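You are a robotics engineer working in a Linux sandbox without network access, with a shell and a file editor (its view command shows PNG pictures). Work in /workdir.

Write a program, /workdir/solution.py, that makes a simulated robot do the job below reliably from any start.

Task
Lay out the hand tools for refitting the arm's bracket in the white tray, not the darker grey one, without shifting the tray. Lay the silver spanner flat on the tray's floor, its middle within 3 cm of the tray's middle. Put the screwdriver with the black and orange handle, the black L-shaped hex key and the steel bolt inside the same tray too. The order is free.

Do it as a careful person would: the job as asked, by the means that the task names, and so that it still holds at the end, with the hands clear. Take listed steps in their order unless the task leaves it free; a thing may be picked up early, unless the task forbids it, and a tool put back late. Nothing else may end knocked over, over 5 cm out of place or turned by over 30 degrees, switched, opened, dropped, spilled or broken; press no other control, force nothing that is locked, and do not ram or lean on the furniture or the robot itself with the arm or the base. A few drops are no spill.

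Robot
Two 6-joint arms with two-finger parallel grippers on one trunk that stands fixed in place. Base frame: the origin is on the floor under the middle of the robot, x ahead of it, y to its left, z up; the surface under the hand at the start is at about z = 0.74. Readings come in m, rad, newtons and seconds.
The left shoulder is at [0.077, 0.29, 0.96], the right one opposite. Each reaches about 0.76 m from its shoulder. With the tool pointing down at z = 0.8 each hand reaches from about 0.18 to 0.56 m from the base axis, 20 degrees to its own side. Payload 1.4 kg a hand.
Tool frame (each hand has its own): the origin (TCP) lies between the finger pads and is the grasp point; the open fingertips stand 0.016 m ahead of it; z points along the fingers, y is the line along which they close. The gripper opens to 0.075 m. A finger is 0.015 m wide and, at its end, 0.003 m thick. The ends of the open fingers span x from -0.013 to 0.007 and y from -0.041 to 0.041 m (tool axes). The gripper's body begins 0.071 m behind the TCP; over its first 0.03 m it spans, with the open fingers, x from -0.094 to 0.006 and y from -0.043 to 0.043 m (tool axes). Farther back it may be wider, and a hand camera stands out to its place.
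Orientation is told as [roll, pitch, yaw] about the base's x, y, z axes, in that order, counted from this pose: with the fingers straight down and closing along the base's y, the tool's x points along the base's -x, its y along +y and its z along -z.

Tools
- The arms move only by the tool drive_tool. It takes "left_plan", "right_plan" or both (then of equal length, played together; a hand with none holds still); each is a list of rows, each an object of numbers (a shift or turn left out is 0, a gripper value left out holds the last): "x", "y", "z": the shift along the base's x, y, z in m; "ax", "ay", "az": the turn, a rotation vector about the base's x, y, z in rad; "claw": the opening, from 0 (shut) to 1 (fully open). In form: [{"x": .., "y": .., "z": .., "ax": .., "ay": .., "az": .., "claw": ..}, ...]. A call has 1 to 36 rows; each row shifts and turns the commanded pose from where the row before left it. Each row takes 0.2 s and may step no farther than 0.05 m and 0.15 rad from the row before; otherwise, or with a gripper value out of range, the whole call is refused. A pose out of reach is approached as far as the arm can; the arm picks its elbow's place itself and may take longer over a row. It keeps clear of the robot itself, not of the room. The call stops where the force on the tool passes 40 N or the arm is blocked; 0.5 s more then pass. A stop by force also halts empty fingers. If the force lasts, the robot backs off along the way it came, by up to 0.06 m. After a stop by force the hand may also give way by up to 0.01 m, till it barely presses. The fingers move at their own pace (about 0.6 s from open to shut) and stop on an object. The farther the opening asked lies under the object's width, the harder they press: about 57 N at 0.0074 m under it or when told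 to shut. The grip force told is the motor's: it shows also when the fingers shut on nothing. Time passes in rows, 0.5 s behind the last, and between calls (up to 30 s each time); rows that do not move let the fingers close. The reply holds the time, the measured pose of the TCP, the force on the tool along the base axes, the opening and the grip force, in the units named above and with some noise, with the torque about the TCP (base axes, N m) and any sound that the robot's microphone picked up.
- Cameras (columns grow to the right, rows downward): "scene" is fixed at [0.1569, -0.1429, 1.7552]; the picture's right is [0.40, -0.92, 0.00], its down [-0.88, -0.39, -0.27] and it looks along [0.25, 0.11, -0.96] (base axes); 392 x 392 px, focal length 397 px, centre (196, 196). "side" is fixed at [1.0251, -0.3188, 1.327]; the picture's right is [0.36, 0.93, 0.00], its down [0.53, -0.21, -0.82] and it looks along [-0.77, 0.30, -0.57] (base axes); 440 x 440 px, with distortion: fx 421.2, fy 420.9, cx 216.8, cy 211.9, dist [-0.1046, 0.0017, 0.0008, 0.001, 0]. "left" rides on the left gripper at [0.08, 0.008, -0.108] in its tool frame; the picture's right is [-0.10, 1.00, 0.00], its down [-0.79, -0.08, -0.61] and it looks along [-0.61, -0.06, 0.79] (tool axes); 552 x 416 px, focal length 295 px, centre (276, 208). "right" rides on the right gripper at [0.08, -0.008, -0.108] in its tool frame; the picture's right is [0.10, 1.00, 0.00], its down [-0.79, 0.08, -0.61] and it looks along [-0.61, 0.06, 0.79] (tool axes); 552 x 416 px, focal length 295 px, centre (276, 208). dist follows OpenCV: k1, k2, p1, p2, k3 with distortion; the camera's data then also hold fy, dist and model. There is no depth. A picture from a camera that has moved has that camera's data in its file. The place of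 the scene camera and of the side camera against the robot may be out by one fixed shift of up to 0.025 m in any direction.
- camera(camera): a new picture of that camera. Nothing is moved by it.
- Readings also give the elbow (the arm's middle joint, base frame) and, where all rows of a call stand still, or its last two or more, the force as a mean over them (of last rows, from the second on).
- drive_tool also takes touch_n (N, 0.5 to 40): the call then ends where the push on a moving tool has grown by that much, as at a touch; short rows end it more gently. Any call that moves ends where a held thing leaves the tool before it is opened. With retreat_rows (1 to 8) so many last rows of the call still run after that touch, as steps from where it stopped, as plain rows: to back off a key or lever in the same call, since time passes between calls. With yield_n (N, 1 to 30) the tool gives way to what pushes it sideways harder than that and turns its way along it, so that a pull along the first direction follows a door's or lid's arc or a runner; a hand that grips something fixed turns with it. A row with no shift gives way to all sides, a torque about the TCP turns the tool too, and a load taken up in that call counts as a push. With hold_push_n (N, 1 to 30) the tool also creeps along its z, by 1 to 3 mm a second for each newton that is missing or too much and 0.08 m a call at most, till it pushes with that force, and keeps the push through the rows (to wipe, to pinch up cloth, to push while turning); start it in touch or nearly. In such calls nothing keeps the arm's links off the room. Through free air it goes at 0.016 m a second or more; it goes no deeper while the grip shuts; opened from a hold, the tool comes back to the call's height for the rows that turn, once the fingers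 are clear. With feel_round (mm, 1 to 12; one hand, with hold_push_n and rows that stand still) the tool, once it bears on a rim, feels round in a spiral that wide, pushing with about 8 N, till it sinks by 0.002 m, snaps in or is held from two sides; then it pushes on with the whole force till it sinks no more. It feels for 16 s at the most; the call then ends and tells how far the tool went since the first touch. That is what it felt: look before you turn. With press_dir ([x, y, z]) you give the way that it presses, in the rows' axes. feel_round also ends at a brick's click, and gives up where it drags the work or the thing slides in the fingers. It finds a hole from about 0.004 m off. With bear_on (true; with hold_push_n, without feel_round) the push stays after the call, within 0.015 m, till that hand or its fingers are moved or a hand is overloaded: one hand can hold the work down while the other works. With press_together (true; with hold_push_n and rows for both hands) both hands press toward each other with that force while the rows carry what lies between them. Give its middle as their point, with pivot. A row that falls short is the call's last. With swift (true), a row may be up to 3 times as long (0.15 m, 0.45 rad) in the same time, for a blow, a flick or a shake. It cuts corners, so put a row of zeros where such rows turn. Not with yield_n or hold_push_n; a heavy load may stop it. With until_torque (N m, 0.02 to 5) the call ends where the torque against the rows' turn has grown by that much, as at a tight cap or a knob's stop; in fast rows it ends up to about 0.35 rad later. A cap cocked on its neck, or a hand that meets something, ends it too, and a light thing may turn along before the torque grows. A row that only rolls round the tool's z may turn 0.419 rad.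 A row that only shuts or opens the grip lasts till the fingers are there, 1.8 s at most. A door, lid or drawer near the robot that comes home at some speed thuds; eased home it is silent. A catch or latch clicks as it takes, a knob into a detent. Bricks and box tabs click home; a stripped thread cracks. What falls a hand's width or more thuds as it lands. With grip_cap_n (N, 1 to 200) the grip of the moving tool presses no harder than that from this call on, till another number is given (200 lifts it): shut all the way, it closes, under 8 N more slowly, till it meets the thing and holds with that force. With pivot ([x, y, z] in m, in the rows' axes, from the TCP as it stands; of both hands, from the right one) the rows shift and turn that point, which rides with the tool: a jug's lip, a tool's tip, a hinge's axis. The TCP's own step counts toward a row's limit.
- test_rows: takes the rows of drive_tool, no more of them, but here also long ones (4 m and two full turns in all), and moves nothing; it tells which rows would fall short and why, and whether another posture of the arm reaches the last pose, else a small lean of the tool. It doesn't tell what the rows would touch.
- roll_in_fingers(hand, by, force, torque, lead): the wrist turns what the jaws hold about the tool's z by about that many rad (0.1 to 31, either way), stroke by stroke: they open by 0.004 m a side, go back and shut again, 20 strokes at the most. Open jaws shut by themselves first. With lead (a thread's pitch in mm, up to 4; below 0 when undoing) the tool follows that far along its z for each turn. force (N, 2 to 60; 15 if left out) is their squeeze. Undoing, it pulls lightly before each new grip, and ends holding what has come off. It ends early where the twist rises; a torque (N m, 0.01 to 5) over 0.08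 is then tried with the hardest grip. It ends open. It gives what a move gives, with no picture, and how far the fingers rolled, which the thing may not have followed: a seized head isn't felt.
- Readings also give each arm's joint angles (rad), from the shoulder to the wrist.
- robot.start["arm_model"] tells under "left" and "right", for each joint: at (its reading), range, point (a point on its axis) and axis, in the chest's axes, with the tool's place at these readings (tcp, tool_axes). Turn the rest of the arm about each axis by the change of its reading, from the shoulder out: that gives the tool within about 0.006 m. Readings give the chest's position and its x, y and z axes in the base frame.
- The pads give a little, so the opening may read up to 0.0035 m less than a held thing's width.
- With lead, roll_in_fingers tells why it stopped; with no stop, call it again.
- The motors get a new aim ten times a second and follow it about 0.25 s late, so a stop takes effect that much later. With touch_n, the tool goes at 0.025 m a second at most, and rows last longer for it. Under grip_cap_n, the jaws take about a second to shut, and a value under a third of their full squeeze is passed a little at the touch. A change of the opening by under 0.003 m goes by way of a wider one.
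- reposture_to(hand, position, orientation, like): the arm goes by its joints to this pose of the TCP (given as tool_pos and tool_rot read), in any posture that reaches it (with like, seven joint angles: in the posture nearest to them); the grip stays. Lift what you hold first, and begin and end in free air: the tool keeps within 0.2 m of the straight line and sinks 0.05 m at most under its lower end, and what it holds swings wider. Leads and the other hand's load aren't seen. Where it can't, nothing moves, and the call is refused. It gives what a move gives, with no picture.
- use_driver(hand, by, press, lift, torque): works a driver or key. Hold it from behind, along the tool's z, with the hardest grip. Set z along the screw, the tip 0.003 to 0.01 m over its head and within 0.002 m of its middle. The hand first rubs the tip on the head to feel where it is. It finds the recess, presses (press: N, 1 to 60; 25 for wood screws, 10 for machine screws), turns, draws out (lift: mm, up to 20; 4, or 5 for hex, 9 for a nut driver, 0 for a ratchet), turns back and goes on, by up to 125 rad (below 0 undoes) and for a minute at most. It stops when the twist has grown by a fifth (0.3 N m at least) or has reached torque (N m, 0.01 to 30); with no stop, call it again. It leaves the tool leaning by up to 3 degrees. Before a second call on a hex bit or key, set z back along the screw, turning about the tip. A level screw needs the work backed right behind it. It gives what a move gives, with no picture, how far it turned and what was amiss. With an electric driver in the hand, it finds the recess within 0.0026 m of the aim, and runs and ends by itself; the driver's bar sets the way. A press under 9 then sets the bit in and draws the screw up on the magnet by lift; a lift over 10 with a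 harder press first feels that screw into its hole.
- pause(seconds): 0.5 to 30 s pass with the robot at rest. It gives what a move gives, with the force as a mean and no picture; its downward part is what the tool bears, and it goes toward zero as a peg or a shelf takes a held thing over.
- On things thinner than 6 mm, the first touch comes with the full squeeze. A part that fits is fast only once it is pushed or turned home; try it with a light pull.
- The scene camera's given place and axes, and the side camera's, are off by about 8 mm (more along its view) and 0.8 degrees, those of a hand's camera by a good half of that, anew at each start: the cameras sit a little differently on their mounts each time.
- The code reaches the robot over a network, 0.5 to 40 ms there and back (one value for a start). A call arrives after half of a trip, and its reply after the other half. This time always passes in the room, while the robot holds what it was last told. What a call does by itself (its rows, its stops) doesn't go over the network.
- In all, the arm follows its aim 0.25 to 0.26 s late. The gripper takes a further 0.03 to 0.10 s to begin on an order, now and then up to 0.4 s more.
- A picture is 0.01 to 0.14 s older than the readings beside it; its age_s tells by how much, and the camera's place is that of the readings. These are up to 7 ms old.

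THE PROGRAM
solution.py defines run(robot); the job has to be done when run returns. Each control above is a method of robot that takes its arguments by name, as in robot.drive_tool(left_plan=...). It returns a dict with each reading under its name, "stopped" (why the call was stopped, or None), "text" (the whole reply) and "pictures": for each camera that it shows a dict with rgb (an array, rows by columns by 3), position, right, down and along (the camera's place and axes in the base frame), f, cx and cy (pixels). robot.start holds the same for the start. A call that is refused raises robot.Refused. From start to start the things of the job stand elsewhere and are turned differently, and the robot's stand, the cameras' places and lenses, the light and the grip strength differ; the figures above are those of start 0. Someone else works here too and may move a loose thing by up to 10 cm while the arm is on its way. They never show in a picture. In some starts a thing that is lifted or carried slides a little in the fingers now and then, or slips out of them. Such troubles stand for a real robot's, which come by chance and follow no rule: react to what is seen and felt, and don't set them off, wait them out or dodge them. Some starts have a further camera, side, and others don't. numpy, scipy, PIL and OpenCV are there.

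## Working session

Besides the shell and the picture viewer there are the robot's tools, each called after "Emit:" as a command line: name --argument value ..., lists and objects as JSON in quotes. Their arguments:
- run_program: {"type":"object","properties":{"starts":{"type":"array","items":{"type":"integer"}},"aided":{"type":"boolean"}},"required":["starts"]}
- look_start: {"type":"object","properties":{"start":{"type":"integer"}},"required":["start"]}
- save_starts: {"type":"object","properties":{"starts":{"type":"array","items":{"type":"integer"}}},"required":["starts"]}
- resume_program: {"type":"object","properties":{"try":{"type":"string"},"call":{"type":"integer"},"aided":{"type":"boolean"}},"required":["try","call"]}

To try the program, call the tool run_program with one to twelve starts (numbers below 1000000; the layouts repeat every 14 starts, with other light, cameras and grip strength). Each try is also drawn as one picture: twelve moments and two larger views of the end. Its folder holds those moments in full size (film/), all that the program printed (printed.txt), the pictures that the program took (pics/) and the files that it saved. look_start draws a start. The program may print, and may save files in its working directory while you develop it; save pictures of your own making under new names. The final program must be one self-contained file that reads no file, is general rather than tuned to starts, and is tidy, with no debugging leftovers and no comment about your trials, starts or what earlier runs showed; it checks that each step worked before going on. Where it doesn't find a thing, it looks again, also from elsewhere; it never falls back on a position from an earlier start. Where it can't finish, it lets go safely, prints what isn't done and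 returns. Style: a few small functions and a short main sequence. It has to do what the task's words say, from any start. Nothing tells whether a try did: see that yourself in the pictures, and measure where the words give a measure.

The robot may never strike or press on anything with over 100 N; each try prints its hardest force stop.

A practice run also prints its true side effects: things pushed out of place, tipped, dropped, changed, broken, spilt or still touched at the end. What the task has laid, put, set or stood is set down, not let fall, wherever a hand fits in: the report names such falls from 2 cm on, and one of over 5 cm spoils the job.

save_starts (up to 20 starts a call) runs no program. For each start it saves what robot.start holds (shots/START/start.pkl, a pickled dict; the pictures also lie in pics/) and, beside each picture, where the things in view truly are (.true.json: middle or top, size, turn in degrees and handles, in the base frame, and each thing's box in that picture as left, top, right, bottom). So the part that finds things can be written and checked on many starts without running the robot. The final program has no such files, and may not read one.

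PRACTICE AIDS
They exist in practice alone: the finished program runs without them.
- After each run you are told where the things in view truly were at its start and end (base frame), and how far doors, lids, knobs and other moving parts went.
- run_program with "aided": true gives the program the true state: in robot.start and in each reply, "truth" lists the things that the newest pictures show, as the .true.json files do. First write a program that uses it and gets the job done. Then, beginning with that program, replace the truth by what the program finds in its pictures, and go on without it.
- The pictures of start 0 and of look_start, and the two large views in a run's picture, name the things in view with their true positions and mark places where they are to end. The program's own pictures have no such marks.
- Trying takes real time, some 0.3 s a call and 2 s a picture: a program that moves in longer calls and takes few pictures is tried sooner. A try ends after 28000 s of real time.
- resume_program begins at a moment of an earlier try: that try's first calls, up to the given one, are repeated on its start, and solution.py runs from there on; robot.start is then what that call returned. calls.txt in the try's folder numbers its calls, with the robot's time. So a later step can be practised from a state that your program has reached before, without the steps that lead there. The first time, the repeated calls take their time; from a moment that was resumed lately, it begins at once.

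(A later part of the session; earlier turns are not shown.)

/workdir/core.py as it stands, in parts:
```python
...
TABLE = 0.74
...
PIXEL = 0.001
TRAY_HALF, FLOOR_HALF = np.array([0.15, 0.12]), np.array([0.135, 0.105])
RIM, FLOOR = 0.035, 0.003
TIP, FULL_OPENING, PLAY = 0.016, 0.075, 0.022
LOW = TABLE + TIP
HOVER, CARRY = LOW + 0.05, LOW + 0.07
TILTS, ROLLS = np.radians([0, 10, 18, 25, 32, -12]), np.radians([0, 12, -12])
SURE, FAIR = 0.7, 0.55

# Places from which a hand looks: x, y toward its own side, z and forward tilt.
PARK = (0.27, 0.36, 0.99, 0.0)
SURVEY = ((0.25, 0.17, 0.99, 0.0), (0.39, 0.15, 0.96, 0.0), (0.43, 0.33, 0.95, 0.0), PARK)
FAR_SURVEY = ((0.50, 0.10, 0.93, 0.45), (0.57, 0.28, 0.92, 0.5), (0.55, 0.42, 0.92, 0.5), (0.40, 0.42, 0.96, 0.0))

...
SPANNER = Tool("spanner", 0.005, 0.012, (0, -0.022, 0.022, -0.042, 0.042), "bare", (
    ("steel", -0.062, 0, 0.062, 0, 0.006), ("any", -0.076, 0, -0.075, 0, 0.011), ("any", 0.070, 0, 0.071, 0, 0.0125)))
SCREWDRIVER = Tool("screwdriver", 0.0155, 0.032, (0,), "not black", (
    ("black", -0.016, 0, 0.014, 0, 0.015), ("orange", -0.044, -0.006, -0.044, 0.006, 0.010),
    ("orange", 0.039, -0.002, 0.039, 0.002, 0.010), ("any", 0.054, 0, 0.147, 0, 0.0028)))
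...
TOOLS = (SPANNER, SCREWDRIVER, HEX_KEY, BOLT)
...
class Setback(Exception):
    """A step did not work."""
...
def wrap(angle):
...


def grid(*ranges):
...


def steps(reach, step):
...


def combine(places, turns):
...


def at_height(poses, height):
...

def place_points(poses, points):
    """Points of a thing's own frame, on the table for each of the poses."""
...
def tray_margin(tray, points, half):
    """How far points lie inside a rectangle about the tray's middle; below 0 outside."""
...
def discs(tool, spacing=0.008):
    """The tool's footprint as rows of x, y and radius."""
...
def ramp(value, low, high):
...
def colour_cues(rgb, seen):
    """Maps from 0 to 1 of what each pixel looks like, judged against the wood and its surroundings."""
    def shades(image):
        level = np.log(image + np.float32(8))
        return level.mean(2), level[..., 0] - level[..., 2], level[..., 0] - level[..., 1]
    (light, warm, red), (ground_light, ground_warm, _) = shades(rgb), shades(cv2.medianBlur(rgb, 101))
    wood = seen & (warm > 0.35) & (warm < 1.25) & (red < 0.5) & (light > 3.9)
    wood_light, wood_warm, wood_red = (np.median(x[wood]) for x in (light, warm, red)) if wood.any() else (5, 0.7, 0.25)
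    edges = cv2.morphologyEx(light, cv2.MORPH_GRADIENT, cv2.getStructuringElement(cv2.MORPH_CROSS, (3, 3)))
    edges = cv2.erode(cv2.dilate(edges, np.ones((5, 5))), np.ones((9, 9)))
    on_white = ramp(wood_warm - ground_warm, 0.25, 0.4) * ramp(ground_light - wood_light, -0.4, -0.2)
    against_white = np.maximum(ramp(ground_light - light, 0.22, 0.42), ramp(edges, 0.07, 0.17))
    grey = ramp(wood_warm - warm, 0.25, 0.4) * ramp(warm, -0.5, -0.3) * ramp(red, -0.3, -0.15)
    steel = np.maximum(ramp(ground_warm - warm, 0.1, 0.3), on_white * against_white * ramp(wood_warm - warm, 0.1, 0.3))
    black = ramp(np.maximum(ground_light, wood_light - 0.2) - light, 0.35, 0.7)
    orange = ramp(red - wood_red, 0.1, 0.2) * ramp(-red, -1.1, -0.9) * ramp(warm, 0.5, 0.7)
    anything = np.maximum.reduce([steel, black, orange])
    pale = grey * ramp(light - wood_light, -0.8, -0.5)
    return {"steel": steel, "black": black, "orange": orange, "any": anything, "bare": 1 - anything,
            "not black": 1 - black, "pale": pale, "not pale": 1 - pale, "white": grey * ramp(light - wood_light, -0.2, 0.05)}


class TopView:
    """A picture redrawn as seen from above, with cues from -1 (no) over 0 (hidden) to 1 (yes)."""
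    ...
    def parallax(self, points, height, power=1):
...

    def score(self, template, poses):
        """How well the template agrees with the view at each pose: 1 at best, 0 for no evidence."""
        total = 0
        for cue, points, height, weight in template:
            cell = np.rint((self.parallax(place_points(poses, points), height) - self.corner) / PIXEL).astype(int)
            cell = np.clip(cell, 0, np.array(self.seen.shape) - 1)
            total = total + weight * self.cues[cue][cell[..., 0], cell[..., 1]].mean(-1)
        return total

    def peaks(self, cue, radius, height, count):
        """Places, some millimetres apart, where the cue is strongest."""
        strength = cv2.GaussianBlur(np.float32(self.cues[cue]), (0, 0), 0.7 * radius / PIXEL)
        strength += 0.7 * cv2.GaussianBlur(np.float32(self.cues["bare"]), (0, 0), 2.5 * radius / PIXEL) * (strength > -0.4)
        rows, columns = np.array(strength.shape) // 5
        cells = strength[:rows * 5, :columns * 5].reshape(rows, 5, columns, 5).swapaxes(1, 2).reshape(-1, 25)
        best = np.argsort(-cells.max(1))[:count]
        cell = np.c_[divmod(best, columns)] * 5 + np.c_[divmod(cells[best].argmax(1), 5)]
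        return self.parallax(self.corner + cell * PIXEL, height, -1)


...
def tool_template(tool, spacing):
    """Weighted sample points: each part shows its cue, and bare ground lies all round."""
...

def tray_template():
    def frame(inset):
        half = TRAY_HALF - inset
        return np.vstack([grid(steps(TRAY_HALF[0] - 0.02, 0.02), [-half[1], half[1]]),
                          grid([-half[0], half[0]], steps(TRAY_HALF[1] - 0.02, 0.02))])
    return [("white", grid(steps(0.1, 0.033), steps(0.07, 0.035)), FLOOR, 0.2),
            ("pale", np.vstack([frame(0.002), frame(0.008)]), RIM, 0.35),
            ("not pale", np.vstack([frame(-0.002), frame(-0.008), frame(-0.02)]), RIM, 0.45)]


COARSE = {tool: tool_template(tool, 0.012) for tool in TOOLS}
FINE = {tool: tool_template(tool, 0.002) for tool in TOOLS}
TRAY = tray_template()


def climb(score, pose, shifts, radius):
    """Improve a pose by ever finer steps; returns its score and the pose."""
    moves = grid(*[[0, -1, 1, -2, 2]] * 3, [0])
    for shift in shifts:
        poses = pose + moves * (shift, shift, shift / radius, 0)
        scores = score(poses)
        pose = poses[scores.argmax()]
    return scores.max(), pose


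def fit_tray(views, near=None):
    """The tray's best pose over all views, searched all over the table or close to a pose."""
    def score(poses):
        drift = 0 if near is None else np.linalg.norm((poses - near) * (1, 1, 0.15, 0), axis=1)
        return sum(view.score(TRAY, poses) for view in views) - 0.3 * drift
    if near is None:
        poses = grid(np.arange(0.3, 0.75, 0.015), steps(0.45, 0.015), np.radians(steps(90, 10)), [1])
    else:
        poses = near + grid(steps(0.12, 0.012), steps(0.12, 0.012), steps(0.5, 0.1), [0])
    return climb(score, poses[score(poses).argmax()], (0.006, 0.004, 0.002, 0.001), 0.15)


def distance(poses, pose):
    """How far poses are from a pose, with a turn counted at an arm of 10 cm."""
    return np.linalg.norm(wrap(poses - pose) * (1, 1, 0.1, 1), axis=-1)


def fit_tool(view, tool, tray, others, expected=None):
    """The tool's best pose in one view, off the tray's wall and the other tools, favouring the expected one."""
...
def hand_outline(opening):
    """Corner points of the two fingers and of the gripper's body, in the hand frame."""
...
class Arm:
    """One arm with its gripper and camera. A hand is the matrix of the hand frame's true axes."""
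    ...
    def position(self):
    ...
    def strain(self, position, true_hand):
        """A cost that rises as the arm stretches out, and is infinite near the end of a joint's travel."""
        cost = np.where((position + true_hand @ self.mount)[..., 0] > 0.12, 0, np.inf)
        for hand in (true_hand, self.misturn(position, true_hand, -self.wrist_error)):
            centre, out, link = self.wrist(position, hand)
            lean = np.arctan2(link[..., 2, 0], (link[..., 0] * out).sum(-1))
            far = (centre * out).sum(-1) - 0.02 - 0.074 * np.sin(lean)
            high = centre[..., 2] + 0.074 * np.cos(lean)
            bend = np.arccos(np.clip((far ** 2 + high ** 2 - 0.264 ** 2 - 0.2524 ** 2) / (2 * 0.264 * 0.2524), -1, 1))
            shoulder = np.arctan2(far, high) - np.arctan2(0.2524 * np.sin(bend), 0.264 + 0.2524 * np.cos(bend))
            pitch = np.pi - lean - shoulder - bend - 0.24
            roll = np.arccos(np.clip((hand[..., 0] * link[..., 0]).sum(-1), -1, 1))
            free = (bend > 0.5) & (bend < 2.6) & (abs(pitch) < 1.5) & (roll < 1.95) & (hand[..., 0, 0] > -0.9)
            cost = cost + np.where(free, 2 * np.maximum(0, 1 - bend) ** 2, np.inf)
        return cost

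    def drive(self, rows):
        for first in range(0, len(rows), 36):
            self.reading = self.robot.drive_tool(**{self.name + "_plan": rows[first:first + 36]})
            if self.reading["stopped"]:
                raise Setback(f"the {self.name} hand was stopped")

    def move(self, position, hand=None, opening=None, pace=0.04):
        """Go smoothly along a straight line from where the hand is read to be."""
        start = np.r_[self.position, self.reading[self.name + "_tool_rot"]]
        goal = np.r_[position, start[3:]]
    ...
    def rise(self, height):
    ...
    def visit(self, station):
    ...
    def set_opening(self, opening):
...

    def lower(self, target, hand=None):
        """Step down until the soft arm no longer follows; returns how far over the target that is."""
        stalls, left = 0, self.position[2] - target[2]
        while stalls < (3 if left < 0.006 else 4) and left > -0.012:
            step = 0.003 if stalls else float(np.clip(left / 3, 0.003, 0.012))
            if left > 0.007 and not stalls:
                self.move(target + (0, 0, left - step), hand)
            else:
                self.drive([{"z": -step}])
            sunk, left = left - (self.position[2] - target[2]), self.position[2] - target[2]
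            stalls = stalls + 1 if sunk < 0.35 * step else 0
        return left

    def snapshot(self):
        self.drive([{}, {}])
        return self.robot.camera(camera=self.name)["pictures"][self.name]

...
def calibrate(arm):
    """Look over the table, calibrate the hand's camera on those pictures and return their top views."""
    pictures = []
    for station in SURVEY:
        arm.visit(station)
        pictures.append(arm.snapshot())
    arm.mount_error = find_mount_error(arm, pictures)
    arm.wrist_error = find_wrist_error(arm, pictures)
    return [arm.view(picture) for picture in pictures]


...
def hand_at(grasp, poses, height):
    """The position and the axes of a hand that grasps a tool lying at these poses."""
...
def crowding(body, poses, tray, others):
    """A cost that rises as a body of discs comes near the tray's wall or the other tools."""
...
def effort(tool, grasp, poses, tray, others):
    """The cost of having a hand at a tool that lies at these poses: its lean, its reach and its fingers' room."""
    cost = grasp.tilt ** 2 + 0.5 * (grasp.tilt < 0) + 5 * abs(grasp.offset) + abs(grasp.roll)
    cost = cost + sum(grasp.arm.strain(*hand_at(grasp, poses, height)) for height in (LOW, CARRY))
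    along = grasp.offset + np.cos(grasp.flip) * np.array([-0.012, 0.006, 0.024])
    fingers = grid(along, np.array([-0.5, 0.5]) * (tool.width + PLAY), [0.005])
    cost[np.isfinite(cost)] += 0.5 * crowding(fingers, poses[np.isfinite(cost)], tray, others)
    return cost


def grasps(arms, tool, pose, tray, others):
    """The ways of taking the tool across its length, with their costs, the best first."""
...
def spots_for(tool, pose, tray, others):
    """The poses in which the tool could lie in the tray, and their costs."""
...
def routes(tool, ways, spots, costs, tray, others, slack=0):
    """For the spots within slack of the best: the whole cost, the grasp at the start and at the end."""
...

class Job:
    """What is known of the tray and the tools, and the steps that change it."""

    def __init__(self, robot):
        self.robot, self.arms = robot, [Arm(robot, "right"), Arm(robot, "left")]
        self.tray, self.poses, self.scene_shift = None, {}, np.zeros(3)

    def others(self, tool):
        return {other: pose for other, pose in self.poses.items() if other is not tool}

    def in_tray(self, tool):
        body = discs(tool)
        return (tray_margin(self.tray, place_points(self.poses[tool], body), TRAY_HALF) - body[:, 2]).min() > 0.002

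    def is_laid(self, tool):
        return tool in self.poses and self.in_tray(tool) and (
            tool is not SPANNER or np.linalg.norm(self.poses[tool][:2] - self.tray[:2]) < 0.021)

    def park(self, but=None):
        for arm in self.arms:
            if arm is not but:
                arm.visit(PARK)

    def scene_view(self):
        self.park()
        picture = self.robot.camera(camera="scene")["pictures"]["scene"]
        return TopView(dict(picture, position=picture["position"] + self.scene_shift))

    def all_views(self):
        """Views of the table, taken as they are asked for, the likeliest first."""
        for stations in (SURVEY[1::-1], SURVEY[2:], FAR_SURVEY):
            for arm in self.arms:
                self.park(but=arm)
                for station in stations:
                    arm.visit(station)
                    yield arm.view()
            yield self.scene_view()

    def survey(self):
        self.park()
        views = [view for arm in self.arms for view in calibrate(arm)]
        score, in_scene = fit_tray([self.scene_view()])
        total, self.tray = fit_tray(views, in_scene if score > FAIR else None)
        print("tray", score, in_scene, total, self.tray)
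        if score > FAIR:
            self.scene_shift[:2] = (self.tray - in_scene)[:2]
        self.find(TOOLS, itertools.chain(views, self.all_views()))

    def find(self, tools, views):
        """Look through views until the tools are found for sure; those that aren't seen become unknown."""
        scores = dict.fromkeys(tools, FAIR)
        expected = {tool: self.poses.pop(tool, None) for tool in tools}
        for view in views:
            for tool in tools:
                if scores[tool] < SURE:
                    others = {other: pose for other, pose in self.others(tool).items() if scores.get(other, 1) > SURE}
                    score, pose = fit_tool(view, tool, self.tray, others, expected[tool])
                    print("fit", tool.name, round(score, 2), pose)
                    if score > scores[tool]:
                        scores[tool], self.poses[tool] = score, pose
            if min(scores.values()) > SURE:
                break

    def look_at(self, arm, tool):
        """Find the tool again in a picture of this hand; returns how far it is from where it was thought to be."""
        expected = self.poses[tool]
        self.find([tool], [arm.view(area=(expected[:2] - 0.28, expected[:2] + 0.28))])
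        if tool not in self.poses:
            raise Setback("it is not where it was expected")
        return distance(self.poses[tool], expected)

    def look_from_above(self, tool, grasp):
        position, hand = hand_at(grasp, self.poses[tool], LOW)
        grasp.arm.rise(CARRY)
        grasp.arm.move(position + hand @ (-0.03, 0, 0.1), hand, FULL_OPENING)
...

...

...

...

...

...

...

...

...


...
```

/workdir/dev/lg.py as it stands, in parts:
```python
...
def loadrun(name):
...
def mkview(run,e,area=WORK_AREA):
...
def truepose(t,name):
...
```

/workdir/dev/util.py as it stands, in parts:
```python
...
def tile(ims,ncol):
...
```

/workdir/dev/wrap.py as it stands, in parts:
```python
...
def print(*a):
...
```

View /workdir/dev/m1.png

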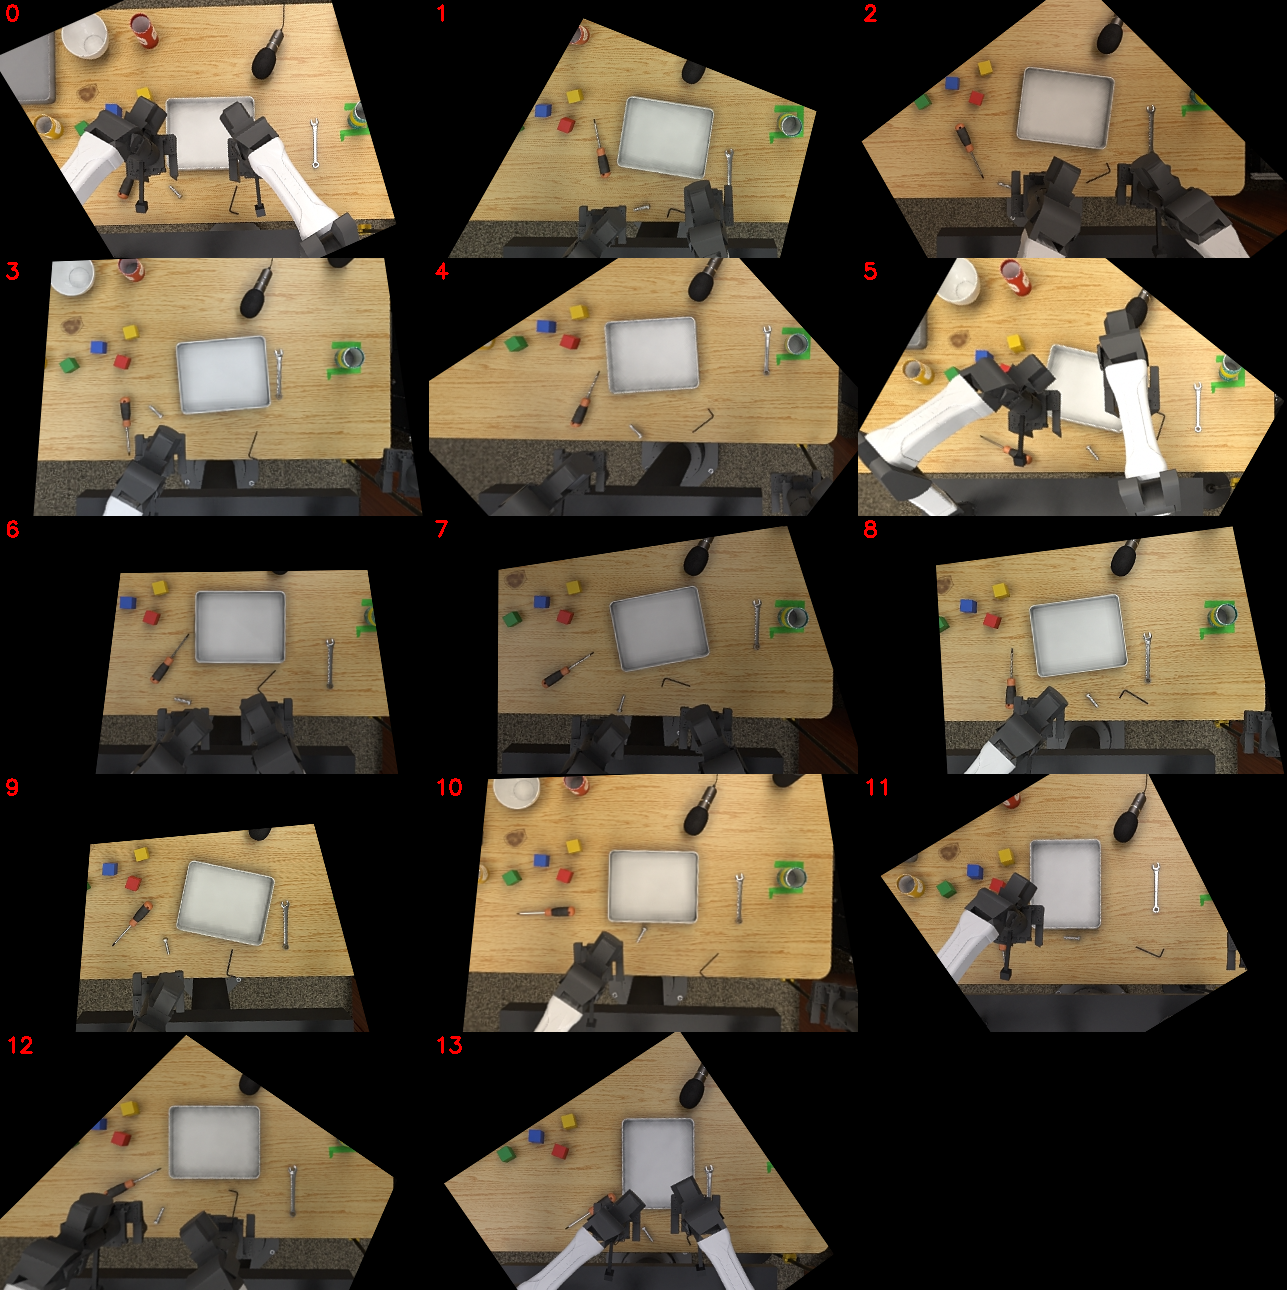

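```bash
cd /workdir && cp core.py dev/core_v2.py && python3 - <<'EOF'
import re
s=open('core.py').read()
def rep(a,b,n=1):
    global s
    assert s.count(a)==n,(s.count(a),a)
    s=s.replace(a,b)
def between(a,b,new):
    global s
    i=s.index(a); j=s.index(b,i)
    s=s[:i]+new+s[j:]

rep("RIM, FLOOR = 0.035, 0.003\n","RIM, FLOOR, TAPER = 0.035, 0.003, 0.006\nROBOT_FRONT = 0.168\n")
rep('''"not black": 1 - black, "pale": pale, "not pale": 1 - pale, "white": grey * ramp(light - wood_light, -0.2, 0.05)}''',
    '''"not black": 1 - black, "pale": pale, "white": grey * ramp(light - wood_light, -0.2, 0.05)}''')
between("    def score(self, template, poses):","    def peaks(",'''    def cue_at(self, cue, poses, points, height):
        cell = np.rint((self.parallax(place_points(poses, points), height) - self.corner) / PIXEL).astype(int)
        cell = np.clip(cell, 0, np.array(self.seen.shape) - 1)
        return self.cues[cue][cell[..., 0], cell[..., 1]]

    def score(self, template, poses):
        """How well the template agrees with the view at each pose: 1 at best, 0 for no evidence."""
        return sum(weight * self.cue_at(cue, poses, points, height).mean(-1) for cue, points, height, weight in template)

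''')
between("def tray_template():","def climb(",'''COARSE = {tool: tool_template(tool, 0.012) for tool in TOOLS}
FINE = {tool: tool_template(tool, 0.002) for tool in TOOLS}


def tray_score(view, poses):
    """How well a view agrees with the tray: a white floor, and pale up to its rim or foot but not beyond."""
    def rings(insets):
        along, across = (steps(half - 0.03, 0.0225) for half in TRAY_HALF)
        return np.vstack([part for x, y in TRAY_HALF - np.c_[insets] for part in (grid(along, [-y, y]), grid([-x, x], across))])

    def pale(*insets):
        return np.minimum(view.cue_at("pale", poses, rings(np.array(insets)), RIM),
                          view.cue_at("pale", poses, rings(np.array(insets) + TAPER), 0)).mean(-1)
    floor = view.cue_at("white", poses, grid(steps(0.1, 0.033), steps(0.07, 0.035)), FLOOR).mean(-1)
    return 0.2 * floor + 0.4 * pale(0.001, 0.003, 0.008) - 0.4 * pale(-0.001, -0.003, -0.008, -0.02)


''')
between("def fit_tray(","def distance(",'''def fit_tray(views):
    """The tray's best pose over all the views, with its score in the view that shows it best."""
    def score(poses):
        return sum(tray_score(view, poses) for view in views)
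    places = grid(np.arange(0.3, 0.75, 0.015), steps(0.45, 0.015))
    filled = sum(view.cue_at("pale", np.c_[places, np.tile((0, 1), (len(places), 1))], grid(*[steps(0.1, 0.025)] * 2), FLOOR)
                 for view in views).mean(-1)
    poses = combine(places[np.argsort(-filled)[:150]], grid(np.radians(np.arange(-90, 90, 6)), [1]))
    pose = climb(score, poses[score(poses).argmax()], (0.006, 0.004, 0.002, 0.001), 0.15)[1]
    return max(tray_score(view, pose) for view in views), pose


''')
rep('''        cost = np.where((position + true_hand @ self.mount)[..., 0] > 0.12, 0, np.inf)
''','''        body = np.vstack([hand_outline(0)[2], self.mount - (0.01, 0, 0)])
        room = position[..., 0] + (true_hand[..., 0, :] @ body.T).min(-1) - ROBOT_FRONT
        cost = np.where(room > 0, 2 * np.maximum(0, 1 - room / 0.02) ** 2, np.inf)
''')
rep('''"""A cost that rises as the arm stretches out, and is infinite near the end of a joint's travel."""''',
    '''"""A cost that rises as the arm stretches out or the hand nears the robot; infinite out of reach."""''')
rep("2 * np.maximum(0, 1 - bend) ** 2, np.inf)","2 * np.maximum(0, 0.9 - bend) ** 2, np.inf)")
rep("cost = grasp.tilt ** 2 + 0.5","cost = 1.5 * grasp.tilt ** 2 + 0.5")
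between("    def lower(self","    def snapshot",'''    def lower(self, target, hand=None, patience=3):
        """Step down until the soft arm presses or no longer follows; returns how far over the target that is."""
        stalls, left = 0, self.position[2] - target[2]
        for _ in range(40):
            step = 0.003 if stalls else float(np.clip(left / 3, 0.003, 0.012))
            if left > 0.007 and not stalls:
                self.move(target + (0, 0, left - step), hand)
            else:
                self.drive([{"z": -step}])
            sunk, left = left - (self.position[2] - target[2]), self.position[2] - target[2]
            stalls = stalls + 1 if sunk < 0.4 * step else 0
            push = self.reading[self.name + "_ft_force"][2]
            if (stalls > 1 and push > 8) or (left < 0.008 and stalls >= patience) or left < -0.012:
                break
        return left

''')
open('core.py','w').write(s)
EOF
cd dev && cat > tr2.py <<'EOF'
from lg import *
for name in sys.argv[1:]:
    run=loadrun(name); tp=truepose(run['log'][8]['truth']['tray'],'tray')
    V={i:mkview(run,run['log'][i]) for i in (0,1,4,5,8)}
    for idx in ([0],[1],[4],[5],[8],[0,1,4,5]):
        t0=time.time(); sc,p=fit_tray([V[i] for i in idx]); d=p-tp; d[2]=wrap(2*d[2])/2
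        print(name,idx,'%.2f'%sc,(d[:3]*[1000,1000,57]).round(1),round(time.time()-t0,1))
EOF
python3 tr2.py 005_start0 007_start0 007_start4; python3 pl.py 2>&1 | cut -c1-120
```

```text
005_start0 [0] 0.62 [ 1.  -7.  -0.8] 0.1
005_start0 [1] 0.73 [ 0. -5.  0.] 0.1
005_start0 [4] 0.62 [-1. -2.  0.] 0.1
005_start0 [5] 0.73 [-3.   0.  -0.4] 0.1
005_start0 [8] 0.87 [-21. -10.   1.] 0.1
005_start0 [0, 1, 4, 5] 0.65 [ 0. -3.  0.] 0.5
007_start0 [0] 0.62 [ 1.  -7.  -0.8] 0.1
007_start0 [1] 0.71 [ 0.  -5.  -0.8] 0.1
007_start0 [4] 0.60 [ 0. -2.  0.] 0.1
007_start0 [5] 0.73 [-2.   0.  -0.4] 0.1
007_start0 [8] 0.87 [-21. -10.   1.] 0.1
007_start0 [0, 1, 4, 5] 0.64 [ 0. -2.  0.] 0.5
007_start4 [0] 0.44 [ 31.  -29.   89.1] 0.1
007_start4 [1] 0.64 [-1.  -2.  -0.1] 0.1
007_start4 [4] 0.24 [31. 28. 89.] 0.1
007_start4 [5] 0.56 [-1.  -2.   0.6] 0.1
007_start4 [8] 0.76 [22.  14.  -1.3] 0.1
007_start4 [0, 1, 4, 5] 0.64 [-1.  -2.  -0.1] 0.5
layout 0 [0.495 0.017 1.571 1.   ]
plan spanner right cost 2.37 0 [ 0. 25.  0.] 0.0 [0.495 0.017 1.047 1.   ]
plan screwdriver left cost 0.91 0 [0. 0. 0.] 0.0 [ 0.445  0.067 -1.745  1.   ]
plan hex key right cost 1.74 -0.02 [180.   0.   0.] 12.0 [ 0.545 -0.043  1.745  1.   ]
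plan bolt left cost 1.34 0 [180.   0.   0.] 0.0 [ 0.495  0.097 -1.745  1.   ]
2.2
layout 1 [ 0.49  -0.072  1.414  1.   ]
plan spanner right cost 2.3 0 [ 0. 18.  0.] 0.0 [ 0.49  -0.072  1.222  1.   ]
plan screwdriver left cost 1.39 0 [ 0. 18.  0.] 0.0 [ 0.45  -0.005 -1.745  1.   ]
plan hex key right cost 2.07 0 [0. 0. 0.] 0.0 [ 0.519 -0.147 -1.571  1.   ]
plan bolt right cost 2.65 0 [ 0. 32.  0.] 0.0 [ 0.554 -0.052  1.047  1.   ]
2.1
layout 2 [0.546 0.026 1.431 1.   ]
plan spanner right cost 3.17 -0.022 [ 0. 25.  0.] -12.0 [0.546 0.026 1.222 1.   ]
plan screwdriver left cost 0.97 0 [180.   0.   0.] 0.0 [ 0.503  0.082 -1.745  1.   ]
plan hex key right cost 1.98 0 [180.  32.   0.] 0.0 [ 0.577 -0.039 -2.443  1.   ]
plan bolt left cost 2.61 0 [180.  32.   0.] 12.0 [0.608 0.108 2.094 1.   ]
2.5
layout 3 [ 0.535 -0.021 -1.484  1.   ]
plan spanner right cost 3.11 0 [ 0. 25.  0.] -12.0 [ 0.535 -0.021  1.222  1.   ]
plan screwdriver left cost 1.17 0 [180.   0.   0.] 0.0 [ 0.49   0.035 -1.745  1.   ]
plan hex key right cost 2.19 -0.02 [180.  25.   0.] -12.0 [ 0.56  -0.079 -1.92   1.   ]
plan bolt left cost 2.76 0 [ 0. 32.  0.] 0.0 [ 0.586  0.084 -0.175  1.   ]
2.2
layout 4 [ 0.592 -0.059 -1.484  1.   ]
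plan spanner right cost 4.86 -0.042 [ 0. 25.  0.] -12.0 [ 0.592 -0.059  1.396  1.   ]
plan screwdriver left cost 2.08 0 [ 0. 25.  0.] 12.0 [ 0.537 -0.004 -1.571  1.   ]
plan hex key right cost 2.46 0 [ 0. 32.  0.] 0.0 [ 0.621 -0.157  0.175  1.   ]
plan bolt right cost 3.38 0 [ 0. 32.  0.] -12.0 [ 0.626 -0.106  1.047  1.   ]
2.9
layout 5 [ 0.473 -0.056 -1.798  1.   ]
plan spanner right cost 2.05 0 [ 0. 10.  0.] 0.0 [ 0.473 -0.056  1.047  1.   ]
plan screwdriver left cost 1.02 0 [ 0. 10.  0.] 0.0 [ 0.436  0.004 -1.92   1.   ]
plan hex key right cost 0.66 0 [0. 0. 0.] 0.0 [ 0.496 -0.133 -1.571  1.   ]
plan bolt right cost 1.47 0 [180.   0.   0.] 12.0 [ 0.536 -0.05   1.745  1.   ]
2.0
layout 6 [ 0.55  -0.08  -1.571  1.   ]
plan spanner right cost 3.18 0.022 [0. 0. 0.] 12.0 [ 0.55  -0.08  -1.571  1.   ]
plan screwdriver left cost 1.85 0 [ 0. 18.  0.] 12.0 [ 0.49  -0.03  -1.571  1.   ]
plan hex key right cost 1.89 0 [0. 0. 0.] 12.0 [ 0.59  -0.15  -1.571  1.   ]
plan bolt right cost 2.44 0 [ 0. 18.  0.] 0.0 [ 0.52  -0.11   1.571  1.   ]
2.4
layout 7 [ 0.545 -0.05   1.78   1.   ]
plan spanner right cost 3.33 0 [ 0. 18.  0.] -12.0 [ 0.545 -0.05   1.571  1.   ]
plan screwdriver left cost 1.44 0 [ 0. 25.  0.] 0.0 [ 0.484 -0.002 -1.396  1.   ]
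plan hex key right cost 1.81 0 [ 0. 32.  0.] 0.0 [ 0.603 -0.13   0.524  1.   ]
plan bolt right cost 2.6 0 [180.  25.   0.] -12.0 [ 0.583 -0.083 -1.745  1.   ]
2.3
layout 8 [ 0.528 -0.019 -1.449  1.   ]
plan spanner right cost 2.34 0 [0. 0. 0.] 12.0 [ 0.528 -0.019 -1.396  1.   ]
plan screwdriver left cost 1.39 0 [ 0. 18.  0.] 0.0 [ 0.462  0.023 -1.396  1.   ]
plan hex key right cost 1.81 0 [0. 0. 0.] 0.0 [ 0.507 -0.092 -1.396  1.   ]
plan bolt left cost 1.75 0 [180.   0.   0.] -12.0 [ 0.568  0.066 -1.571  1.   ]
2.3
layout 9 [ 0.51  -0.046 -1.78   1.   ]
plan spanner right cost 2.36 -0.022 [ 0. 18.  0.] 0.0 [ 0.51  -0.046  1.222  1.   ]
plan screwdriver left cost 1.19 0 [180.   0.   0.] 0.0 [ 0.474  0.023 -1.745  1.   ]
plan hex key right cost 1.35 0 [180.   0.   0.] -12.0 [ 0.535 -0.123 -1.571  1.   ]
plan bolt right cost 2.2 0 [180.  32.   0.] 0.0 [ 0.563 -0.037 -2.793  1.   ]
2.2
layout 10 [ 0.55  -0.03  -1.571  1.   ]
plan spanner right cost 3.34 0 [ 0. 25.  0.] -12.0 [ 0.55  -0.03   1.222  1.   ]
plan screwdriver left cost 1.41 0 [180.   0.   0.] -12.0 [ 0.5    0.02  -1.745  1.   ]
plan hex key right cost 1.83 0 [180.  25.   0.] -12.0 [ 0.58  -0.09  -2.094  1.   ]
plan bolt left cost 3.07 0 [180.   0.   0.] -12.0 [ 0.54   0.04  -1.745  1.   ]
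2.7
layout 11 [0.534 0.036 0.    1.   ]
plan spanner right cost 3.65 -0.022 [ 0. 25.  0.] 12.0 [0.534 0.036 0.    1.   ]
plan screwdriver left cost 1.83 0 [180.  32.   0.] 0.0 [ 0.574  0.086 -3.142  1.   ]
plan hex key right cost 0.81 0 [180.   0.   0.] 0.0 [ 0.474 -0.024 -0.524  1.   ]
plan bolt right cost 2.89 0 [ 0. 32.  0.] 0.0 [ 0.574 -0.024  0.524  1.   ]
2.2
layout 12 [0.569 0.005 1.571 1.   ]
plan spanner right cost 3.44 -0.042 [ 0. 25.  0.] -12.0 [0.569 0.005 1.222 1.   ]
plan screwdriver left cost 1.16 0 [180.   0.   0.] -12.0 [ 0.519  0.055 -1.745  1.   ]
plan hex key right cost 1.86 0 [ 0. 32.  0.] 0.0 [ 0.599 -0.085  0.349  1.   ]
plan bolt left cost 2.99 0 [0. 0. 0.] -12.0 [0.559 0.075 1.396 1.   ]
2.6
layout 13 [ 0.491 -0.059  0.017  1.   ]
plan spanner right cost 2.53 0 [ 0. 18.  0.] 0.0 [ 0.491 -0.059  0.524  1.   ]
plan screwdriver left cost 2.22 0 [180.   0.   0.] 0.0 [ 0.421 -0.04   0.524  1.   ]
plan hex key right cost 0.83 0 [180.  10.   0.] 0.0 [ 0.502 -0.119  2.793  1.   ]
plan bolt right cost 2.18 0 [180.   0.   0.] -12.0 [ 0.562 -0.088 -0.873  1.   ]
2.1
```

```bash
cd /workdir && python3 - <<'EOF'
s=open('core.py').read()
def rep(a,b,n=1):
    global s
    assert s.count(a)==n,(s.count(a),a)
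    s=s.replace(a,b)
def between(a,b,new):
    global s
    i=s.index(a); j=s.index(b,i) if b else len(s)
    s=s[:i]+new+s[j:]
rep('''            self.reading = self.robot.drive_tool(**{self.name + "_plan": rows[first:first + 36]})
            if self.reading["stopped"]:
                raise Setback(f"the {self.name} hand was stopped")
''','''            try:
                self.reading = self.robot.drive_tool(**{self.name + "_plan": rows[first:first + 36]})
            except self.robot.Refused as refusal:
                raise Setback(f"the {self.name} arm refused a move: {refusal}")
            if self.reading["stopped"]:
                raise Setback(f"the {self.name} arm was stopped: {self.reading['stopped']}")
''')
between("class Job:",None,'''class Job:
    """What is known of the tray and the tools, and the steps that change it."""

    def __init__(self, robot):
        self.robot, self.arms = robot, [Arm(robot, "right"), Arm(robot, "left")]
        self.tray, self.poses, self.scene_shift, self.failed = None, {}, np.zeros(3), []

    def others(self, tool):
        return {other: pose for other, pose in self.poses.items() if other is not tool}

    def in_tray(self, tool):
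        body = discs(tool)
        return (tray_margin(self.tray, place_points(self.poses[tool], body), TRAY_HALF) - body[:, 2]).min() > 0.002

    def is_laid(self, tool):
        return tool in self.poses and self.in_tray(tool) and (
            tool is not SPANNER or np.linalg.norm(self.poses[tool][:2] - self.tray[:2]) < 0.02)

    def park(self, but=None):
        for arm in self.arms:
            if arm is not but:
                arm.visit(PARK)

    def scene_view(self):
        self.park()
        picture = self.robot.camera(camera="scene")["pictures"]["scene"]
        return TopView(dict(picture, position=picture["position"] + self.scene_shift))

    def all_views(self):
        """Views of the table, taken as they are asked for, the likeliest first."""
        for stations in (NEAR_SURVEY, SIDE_SURVEY, FAR_SURVEY):
            for arm in self.arms:
                self.park(but=arm)
                for station in stations:
                    arm.visit(station)
                    yield arm.view()
        yield self.scene_view()

    def survey(self, views):
        """Find the tray, from more views if the first four don't show it well, and then the tools."""
        seen = list(itertools.islice(views, 3))
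        for view in views:
            seen.append(view)
            score, tray = fit_tray(seen)
            print("tray", score, tray)
            if score > TRAY_SEEN:
                self.tray = tray
                return self.find(TOOLS, itertools.chain(seen, views))
        raise Setback("the white tray is not to be seen")

    def begin(self):
        """Calibrate the cameras and find everything."""
        self.park()
        right, left = (calibrate(arm) for arm in self.arms)
        self.survey(itertools.chain(right[:2], left[:2], right[2:], left[2:], self.all_views()))
        score, in_scene = fit_tray([self.scene_view()])
        print("scene", score, in_scene)
        if score > TRAY_SEEN and np.linalg.norm((self.tray - in_scene)[:2]) < 0.06:
            self.scene_shift[:2] = (self.tray - in_scene)[:2]

    def find(self, tools, views):
        """Look through views until the tools are found for sure; those that aren't seen become unknown."""
        scores = dict.fromkeys(tools, FAIR)
        expected = {tool: self.poses.pop(tool, None) for tool in tools}
        for view in views:
            for tool in tools:
                if scores[tool] < SURE:
                    others = {other: pose for other, pose in self.others(tool).items() if scores.get(other, 1) > SURE}
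                    score, pose = fit_tool(view, tool, self.tray, others, expected[tool])
                    print("fit", tool.name, round(score, 2), pose)
                    if score > scores[tool]:
                        scores[tool], self.poses[tool] = score, pose
            if min(scores.values()) > SURE:
                break

    def look_at(self, arm, tool):
        """Find the tool again in a picture of this hand; returns how far it is from where it was thought to be."""
        expected = self.poses[tool]
        self.find([tool], [arm.view(area=(expected[:2] - 0.28, expected[:2] + 0.28))])
        if tool not in self.poses:
            raise Setback("it is not where it was expected")
        return distance(self.poses[tool], expected)

    def look_from_above(self, tool, grasp):
        position, hand = hand_at(grasp, self.poses[tool], LOW)
        position += hand @ (-0.03, 0, 0.1)
        position[0] = max(position[0], ROBOT_FRONT - (hand @ grasp.arm.mount)[0])
        grasp.arm.rise(CARRY)
        grasp.arm.move(position, hand, FULL_OPENING)
        return self.look_at(grasp.arm, tool)

    def room_for_screwdriver(self, spanner_spots):
        """What it would cost to bring the screwdriver, for each way of laying the spanner."""
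        if SCREWDRIVER not in self.poses or self.is_laid(SCREWDRIVER):
            return 0
        pose = self.poses[SCREWDRIVER]
        spots, costs = spots_for(SCREWDRIVER, pose, self.tray, {})
        ways = grasps(self.arms, SCREWDRIVER, pose, self.tray, {})
        totals = np.minimum(routes(SCREWDRIVER, ways, spots, costs, self.tray, {}, np.inf)[0], 10)
        best = np.argsort(totals)[:400]
        return [(totals[best] + crowding(discs(SCREWDRIVER, 0.02), spots[best], self.tray, {SPANNER: spanner})).min()
                for spanner in spanner_spots]

    def plan(self, tool, held=None):
        """The best grasp, the spot in the tray, and the grasp as it is when the tool is set down there."""
        pose, others = self.poses[tool], self.others(tool)
        ways = [(0, held)] if held else [(cost + self.failed.count((tool, grasp)), grasp)
                                         for cost, grasp in grasps(self.arms, tool, pose, self.tray, others)]
        spots, costs = spots_for(tool, pose, self.tray, others)
        if tool is SPANNER:
            costs += self.room_for_screwdriver(spots)
        totals, best = routes(tool, ways, spots, costs, self.tray, others)
        if not np.isfinite(totals.min()):
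            raise Setback("no hand can bring it to the tray")
        k = totals.argmin()
        print("plan", tool.name, best[k, 0].arm.name, "cost", totals[k].round(2), np.round(best[k, 0].offset, 3), np.degrees(best[k, 0][2:]).round(), np.degrees(best[k, 1].roll).round(), spots[k])
        return best[k, 0], spots[k], best[k, 1]

    def approach(self, tool):
        """Bring a hand over the tool, following it if it has moved; returns the grasp."""
        for _ in range(4):
            grasp = self.plan(tool)[0]
            self.park(but=grasp.arm)
            if self.look_from_above(tool, grasp) < 0.02:
                grasp.arm.move(*hand_at(grasp, self.poses[tool], HOVER), tool.width + PLAY)
                if self.look_at(grasp.arm, tool) < 0.01:
                    return grasp
        raise Setback("it does not stay in one place")

    def check_hold(self, arm, tool):
        if not max(0.001, tool.width - 0.008) < arm.opening < tool.width + 0.006:
            raise Setback("it is not in the fingers")

    def pick(self, tool, grasp):
        """Feel down to the table, grip the tool and lift it; returns the grasp as it came out."""
        arm, pose = grasp.arm, self.poses[tool]
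        target, hand = hand_at(grasp, pose, LOW + FLOOR * self.in_tray(tool))
        eye = arm.position + hand @ arm.mount
        left = arm.lower(target, hand)
        print("down", round(left, 4))
        if left > 0.009:
            raise Setback("the fingers met something above the table")
        arm.drive([{"z": 0.004}])
        arm.set_opening(0)
        self.check_hold(arm, tool)
        middle = pose[:2] + (eye[:2] - pose[:2]) * left / (eye[2] - TABLE)
        offset = (arm.position[:2] - middle) @ (np.cos(pose[2]), np.sin(pose[2]))
        arm.rise(CARRY)
        self.check_hold(arm, tool)
        return grasp._replace(offset=offset)

    def put(self, tool, held):
        """Carry the tool over, set it down on the tray's floor and see where it lies."""
        arm = held.arm
        _, spot, grasp = self.plan(tool, held)
        arm.move(*hand_at(grasp, spot, CARRY), pace=0.03)
        self.check_hold(arm, tool)
        left = arm.lower(*hand_at(grasp, spot, LOW + FLOOR), patience=2)
        print("landed", round(left, 4))
        self.check_hold(arm, tool)
        arm.release(tool.width)
        self.poses[tool] = spot
        self.look_from_above(tool, grasp._replace(offset=0))

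    def let_go(self):
        """Set down whatever a hand still holds, and lift the hands clear."""
        for arm in self.arms:
            if arm.reading[arm.name + "_gripper_force"] > 5 and arm.opening > 0.001:
                arm.lower(at_height(arm.position, LOW))
                arm.release(arm.opening)
            arm.rise(CARRY)

    def transfer(self, tool):
        """One try at bringing the tool to its place; after a setback it is looked for anew."""
        grasp = None
        try:
            if tool in self.poses:
                grasp = self.approach(tool)
                return self.put(tool, self.pick(tool, grasp))
        except Setback as trouble:
            print(f"{tool.name}: {trouble}")
            self.failed.append((tool, grasp))
            self.let_go()
        self.find([tool], self.all_views())

    def left_to_do(self):
        return [tool for tool in TOOLS if not self.is_laid(tool)]


def run(robot):
    job = Job(robot)
    try:
        job.begin()
        for _ in range(3):
            for tool in job.left_to_do():
                for _ in range(3):
                    if not job.is_laid(tool):
                        job.transfer(tool)
            job.survey(job.all_views())
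            if not job.left_to_do():
                break
        job.park()
    except Setback as trouble:
        print(trouble)
        job.let_go()
    print("not done:", [tool.name for tool in job.left_to_do()])
''')
rep('''    def lower(self, target''','''    def release(self, width):
        """Take the weight off what the hand rests on, and open a little."""
        self.drive([{"z": 0.004}])
        self.set_opening(min(FULL_OPENING, width + 0.014))

    def lower(self, target''')
rep('''SURVEY = ((0.25, 0.17, 0.99, 0.0), (0.39, 0.15, 0.96, 0.0), (0.43, 0.33, 0.95, 0.0), PARK)
''','''NEAR_SURVEY = ((0.25, 0.17, 0.99, 0.0), (0.39, 0.15, 0.96, 0.0))
SIDE_SURVEY = ((0.43, 0.33, 0.95, 0.0), PARK)
''')
rep("    for station in SURVEY:\n","    for station in NEAR_SURVEY + SIDE_SURVEY:\n")
rep("SURE, FAIR = 0.7, 0.55\n","SURE, FAIR, TRAY_SEEN = 0.7, 0.55, 0.45\n")
open('core.py','w').write(s)
EOF
cat core.py dev/wrap.py > solution.py && python3 -c "import ast;ast.parse(open('solution.py').read())" && cd dev && python3 pl.py 0 | head -3
```

```text
layout 0 [0.495 0.017 1.571 1.   ]
plan spanner right cost 2.37 0 [ 0. 25.  0.] 0.0 [0.495 0.017 1.047 1.   ]
plan screwdriver left cost 0.91 0 [0. 0. 0.] 0.0 [ 0.445  0.067 -1.745  1.   ]
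```

Emit:
run_program --starts '[0,1,2,3]' --aided true

```text
start 0: the program ran to its end; ended at 229 s after 202 calls; force stops 0; side effects: none; picture: runs/010_start0/film.png
truly, at the start (base frame, m): spanner middle [0.459, -0.34, 0.744], turned 0.0 degrees; white tray top [0.495, 0.017, 0.743], turned 90.0 degrees; cross screwdriver middle [0.377, 0.291, 0.755], turned -22.0 degrees; white tray middle [0.495, 0.017, 0.757], turned 90.0 degrees; hex key middle [0.268, -0.066, 0.742], turned 162.0 degrees; bolt middle [0.303, 0.147, 0.749], turned 44.0 degrees; red wooden block middle [0.53, 0.27, 0.76], turned -110.0 degrees; yellow wooden block middle [0.63, 0.24, 0.76], turned -76.0 degrees; blue wooden block middle [0.58, 0.35, 0.76], turned -93.0 degrees; green wooden block middle [0.52, 0.45, 0.76], turned -59.0 degrees
truly, at the end (base frame, m): spanner middle [0.497, 0.023, 0.748], turned 90.0 degrees; white tray top [0.494, 0.018, 0.743], turned 90.0 degrees; cross screwdriver middle [0.442, 0.02, 0.759], turned -88.0 degrees; white tray middle [0.494, 0.018, 0.757], turned 90.0 degrees; hex key middle [0.568, 0.069, 0.746], turned -100.0 degrees; bolt middle [0.538, -0.079, 0.753], turned 29.0 degrees; green wooden block middle [0.52, 0.45, 0.76], turned -59.0 degrees; red wooden block middle [0.53, 0.27, 0.76], turned -110.0 degrees; small cup middle [0.539, -0.488, 0.78], turned -110.0 degrees; blue wooden block middle [0.58, 0.35, 0.76], turned -93.0 degrees; yellow corn tub middle [0.53, 0.57, 0.768], turned -60.0 degrees; yellow wooden block middle [0.63, 0.24, 0.76], turned -76.0 degrees
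truly, parts that move: yellow pole clamp slides from -547 (shut) to 514 (open) mm: -0 at the start, -0 to -0 on the way, -0 at the end; microphone mute button slides from 0 (shut) to 2 (open) mm: -0 at the start, -0 to -0 on the way, -0 at the end
['not done: []']

start 1: the program ran to its end; ended at 196 s after 171 calls; force stops 0; side effects: none; picture: runs/010_start1/film.png
truly, at the start (base frame, m): spanner middle [0.359, -0.29, 0.744], turned 0.0 degrees; white tray top [0.49, -0.072, 0.743], turned 81.0 degrees; cross screwdriver middle [0.45, 0.157, 0.755], turned 13.0 degrees; white tray middle [0.49, -0.072, 0.757], turned 81.0 degrees; hex key middle [0.212, -0.123, 0.742], turned 73.0 degrees; bolt middle [0.242, 0.013, 0.749], turned 104.0 degrees; red wooden block middle [0.53, 0.27, 0.76], turned -110.0 degrees; small cup middle [0.539, -0.488, 0.78], turned -110.0 degrees; foam windscreen middle [0.72, -0.167, 0.777], turned -26.0 degrees; yellow wooden block middle [0.63, 0.24, 0.76], turned -76.0 degrees
truly, at the end (base frame, m): spanner middle [0.494, -0.064, 0.748], turned 71.0 degrees; white tray top [0.49, -0.072, 0.743], turned 81.0 degrees; cross screwdriver middle [0.445, -0.041, 0.759], turned -99.0 degrees; white tray middle [0.49, -0.072, 0.757], turned 81.0 degrees; hex key middle [0.531, -0.135, 0.746], turned -90.0 degrees; bolt middle [0.242, 0.013, 0.749], turned 104.0 degrees; green wooden block middle [0.52, 0.45, 0.76], turned -59.0 degrees; red wooden block middle [0.53, 0.27, 0.76], turned -110.0 degrees; small cup middle [0.539, -0.488, 0.78], turned -110.0 degrees; blue wooden block middle [0.58, 0.35, 0.76], turned -93.0 degrees; yellow corn tub middle [0.53, 0.57, 0.768], turned -60.0 degrees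; yellow wooden block middle [0.63, 0.24, 0.76], turned -76.0 degrees
['not done: []']

start 2: the program ran to its end; ended at 385 s after 327 calls; force stops 0; side effects: none; picture: runs/010_start2/film.png
truly, at the start (base frame, m): spanner middle [0.467, -0.272, 0.744], turned 0.0 degrees; white tray top [0.546, 0.026, 0.743], turned 82.0 degrees; cross screwdriver middle [0.401, 0.341, 0.755], turned -156.0 degrees; white tray middle [0.546, 0.026, 0.757], turned 82.0 degrees; hex key middle [0.323, -0.087, 0.742], turned -66.0 degrees; bolt middle [0.284, 0.225, 0.749], turned 71.0 degrees; red wooden block middle [0.58, 0.32, 0.76], turned -110.0 degrees
truly, at the end (base frame, m): spanner middle [0.546, 0.016, 0.748], turned 51.0 degrees; white tray top [0.547, 0.025, 0.743], turned 82.0 degrees; cross screwdriver middle [0.483, 0.034, 0.759], turned -110.0 degrees; white tray middle [0.547, 0.025, 0.757], turned 82.0 degrees; hex key middle [0.522, -0.062, 0.746], turned 10.0 degrees; bolt middle [0.554, 0.087, 0.752], turned 65.0 degrees; red wooden block middle [0.58, 0.32, 0.76], turned -110.0 degrees; small cup middle [0.589, -0.438, 0.78], turned -110.0 degrees; green wooden block middle [0.57, 0.5, 0.76], turned -59.0 degrees; yellow pole clamp middle [0.209, -0.5, 0.618], slid to -0.0 (shut -0.547, open 0.514); blue wooden block middle [0.63, 0.4, 0.76], turned -93.0 degrees
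truly, parts that move: yellow pole clamp slides from -547 (shut) to 514 (open) mm: -0 at the start, -0 to -0 on the way, -0 at the end
['not done: []']

start 3: the program ran to its end; ended at 303 s after 274 calls; force stops 0; side effects: none; picture: runs/010_start3/film.png
truly, at the start (base frame, m): spanner middle [0.535, -0.213, 0.744], turned 0.0 degrees; white tray top [0.535, -0.021, 0.743], turned -85.0 degrees; cross screwdriver middle [0.359, 0.309, 0.755], turned -177.0 degrees; white tray middle [0.535, -0.021, 0.757], turned -85.0 degrees; hex key middle [0.289, -0.135, 0.742], turned 160.0 degrees; bolt middle [0.41, 0.211, 0.749], turned 47.0 degrees; red wooden block middle [0.58, 0.32, 0.76], turned -110.0 degrees; small cup middle [0.589, -0.438, 0.78], turned -110.0 degrees; yellow pole clamp middle [0.21, -0.5, 0.618], slid to -0.0 (shut -0.547, open 0.514)
truly, at the end (base frame, m): spanner middle [0.541, -0.025, 0.748], turned 81.0 degrees; white tray top [0.536, -0.02, 0.743], turned -85.0 degrees; cross screwdriver middle [0.484, -0.023, 0.759], turned -101.0 degrees; white tray middle [0.536, -0.02, 0.757], turned -85.0 degrees; hex key middle [0.514, -0.085, 0.746], turned -100.0 degrees; bolt middle [0.46, 0.056, 0.753], turned 78.0 degrees; red wooden block middle [0.58, 0.32, 0.76], turned -110.0 degrees; small cup middle [0.589, -0.438, 0.78], turned -110.0 degrees; green wooden block middle [0.57, 0.5, 0.76], turned -59.0 degrees; blue wooden block middle [0.63, 0.4, 0.76], turned -93.0 degrees
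truly, parts that move: yellow pole clamp slides from -547 (shut) to 514 (open) mm: -0 at the start, -0 to -0 on the way, -0 at the end
['not done: []']
```

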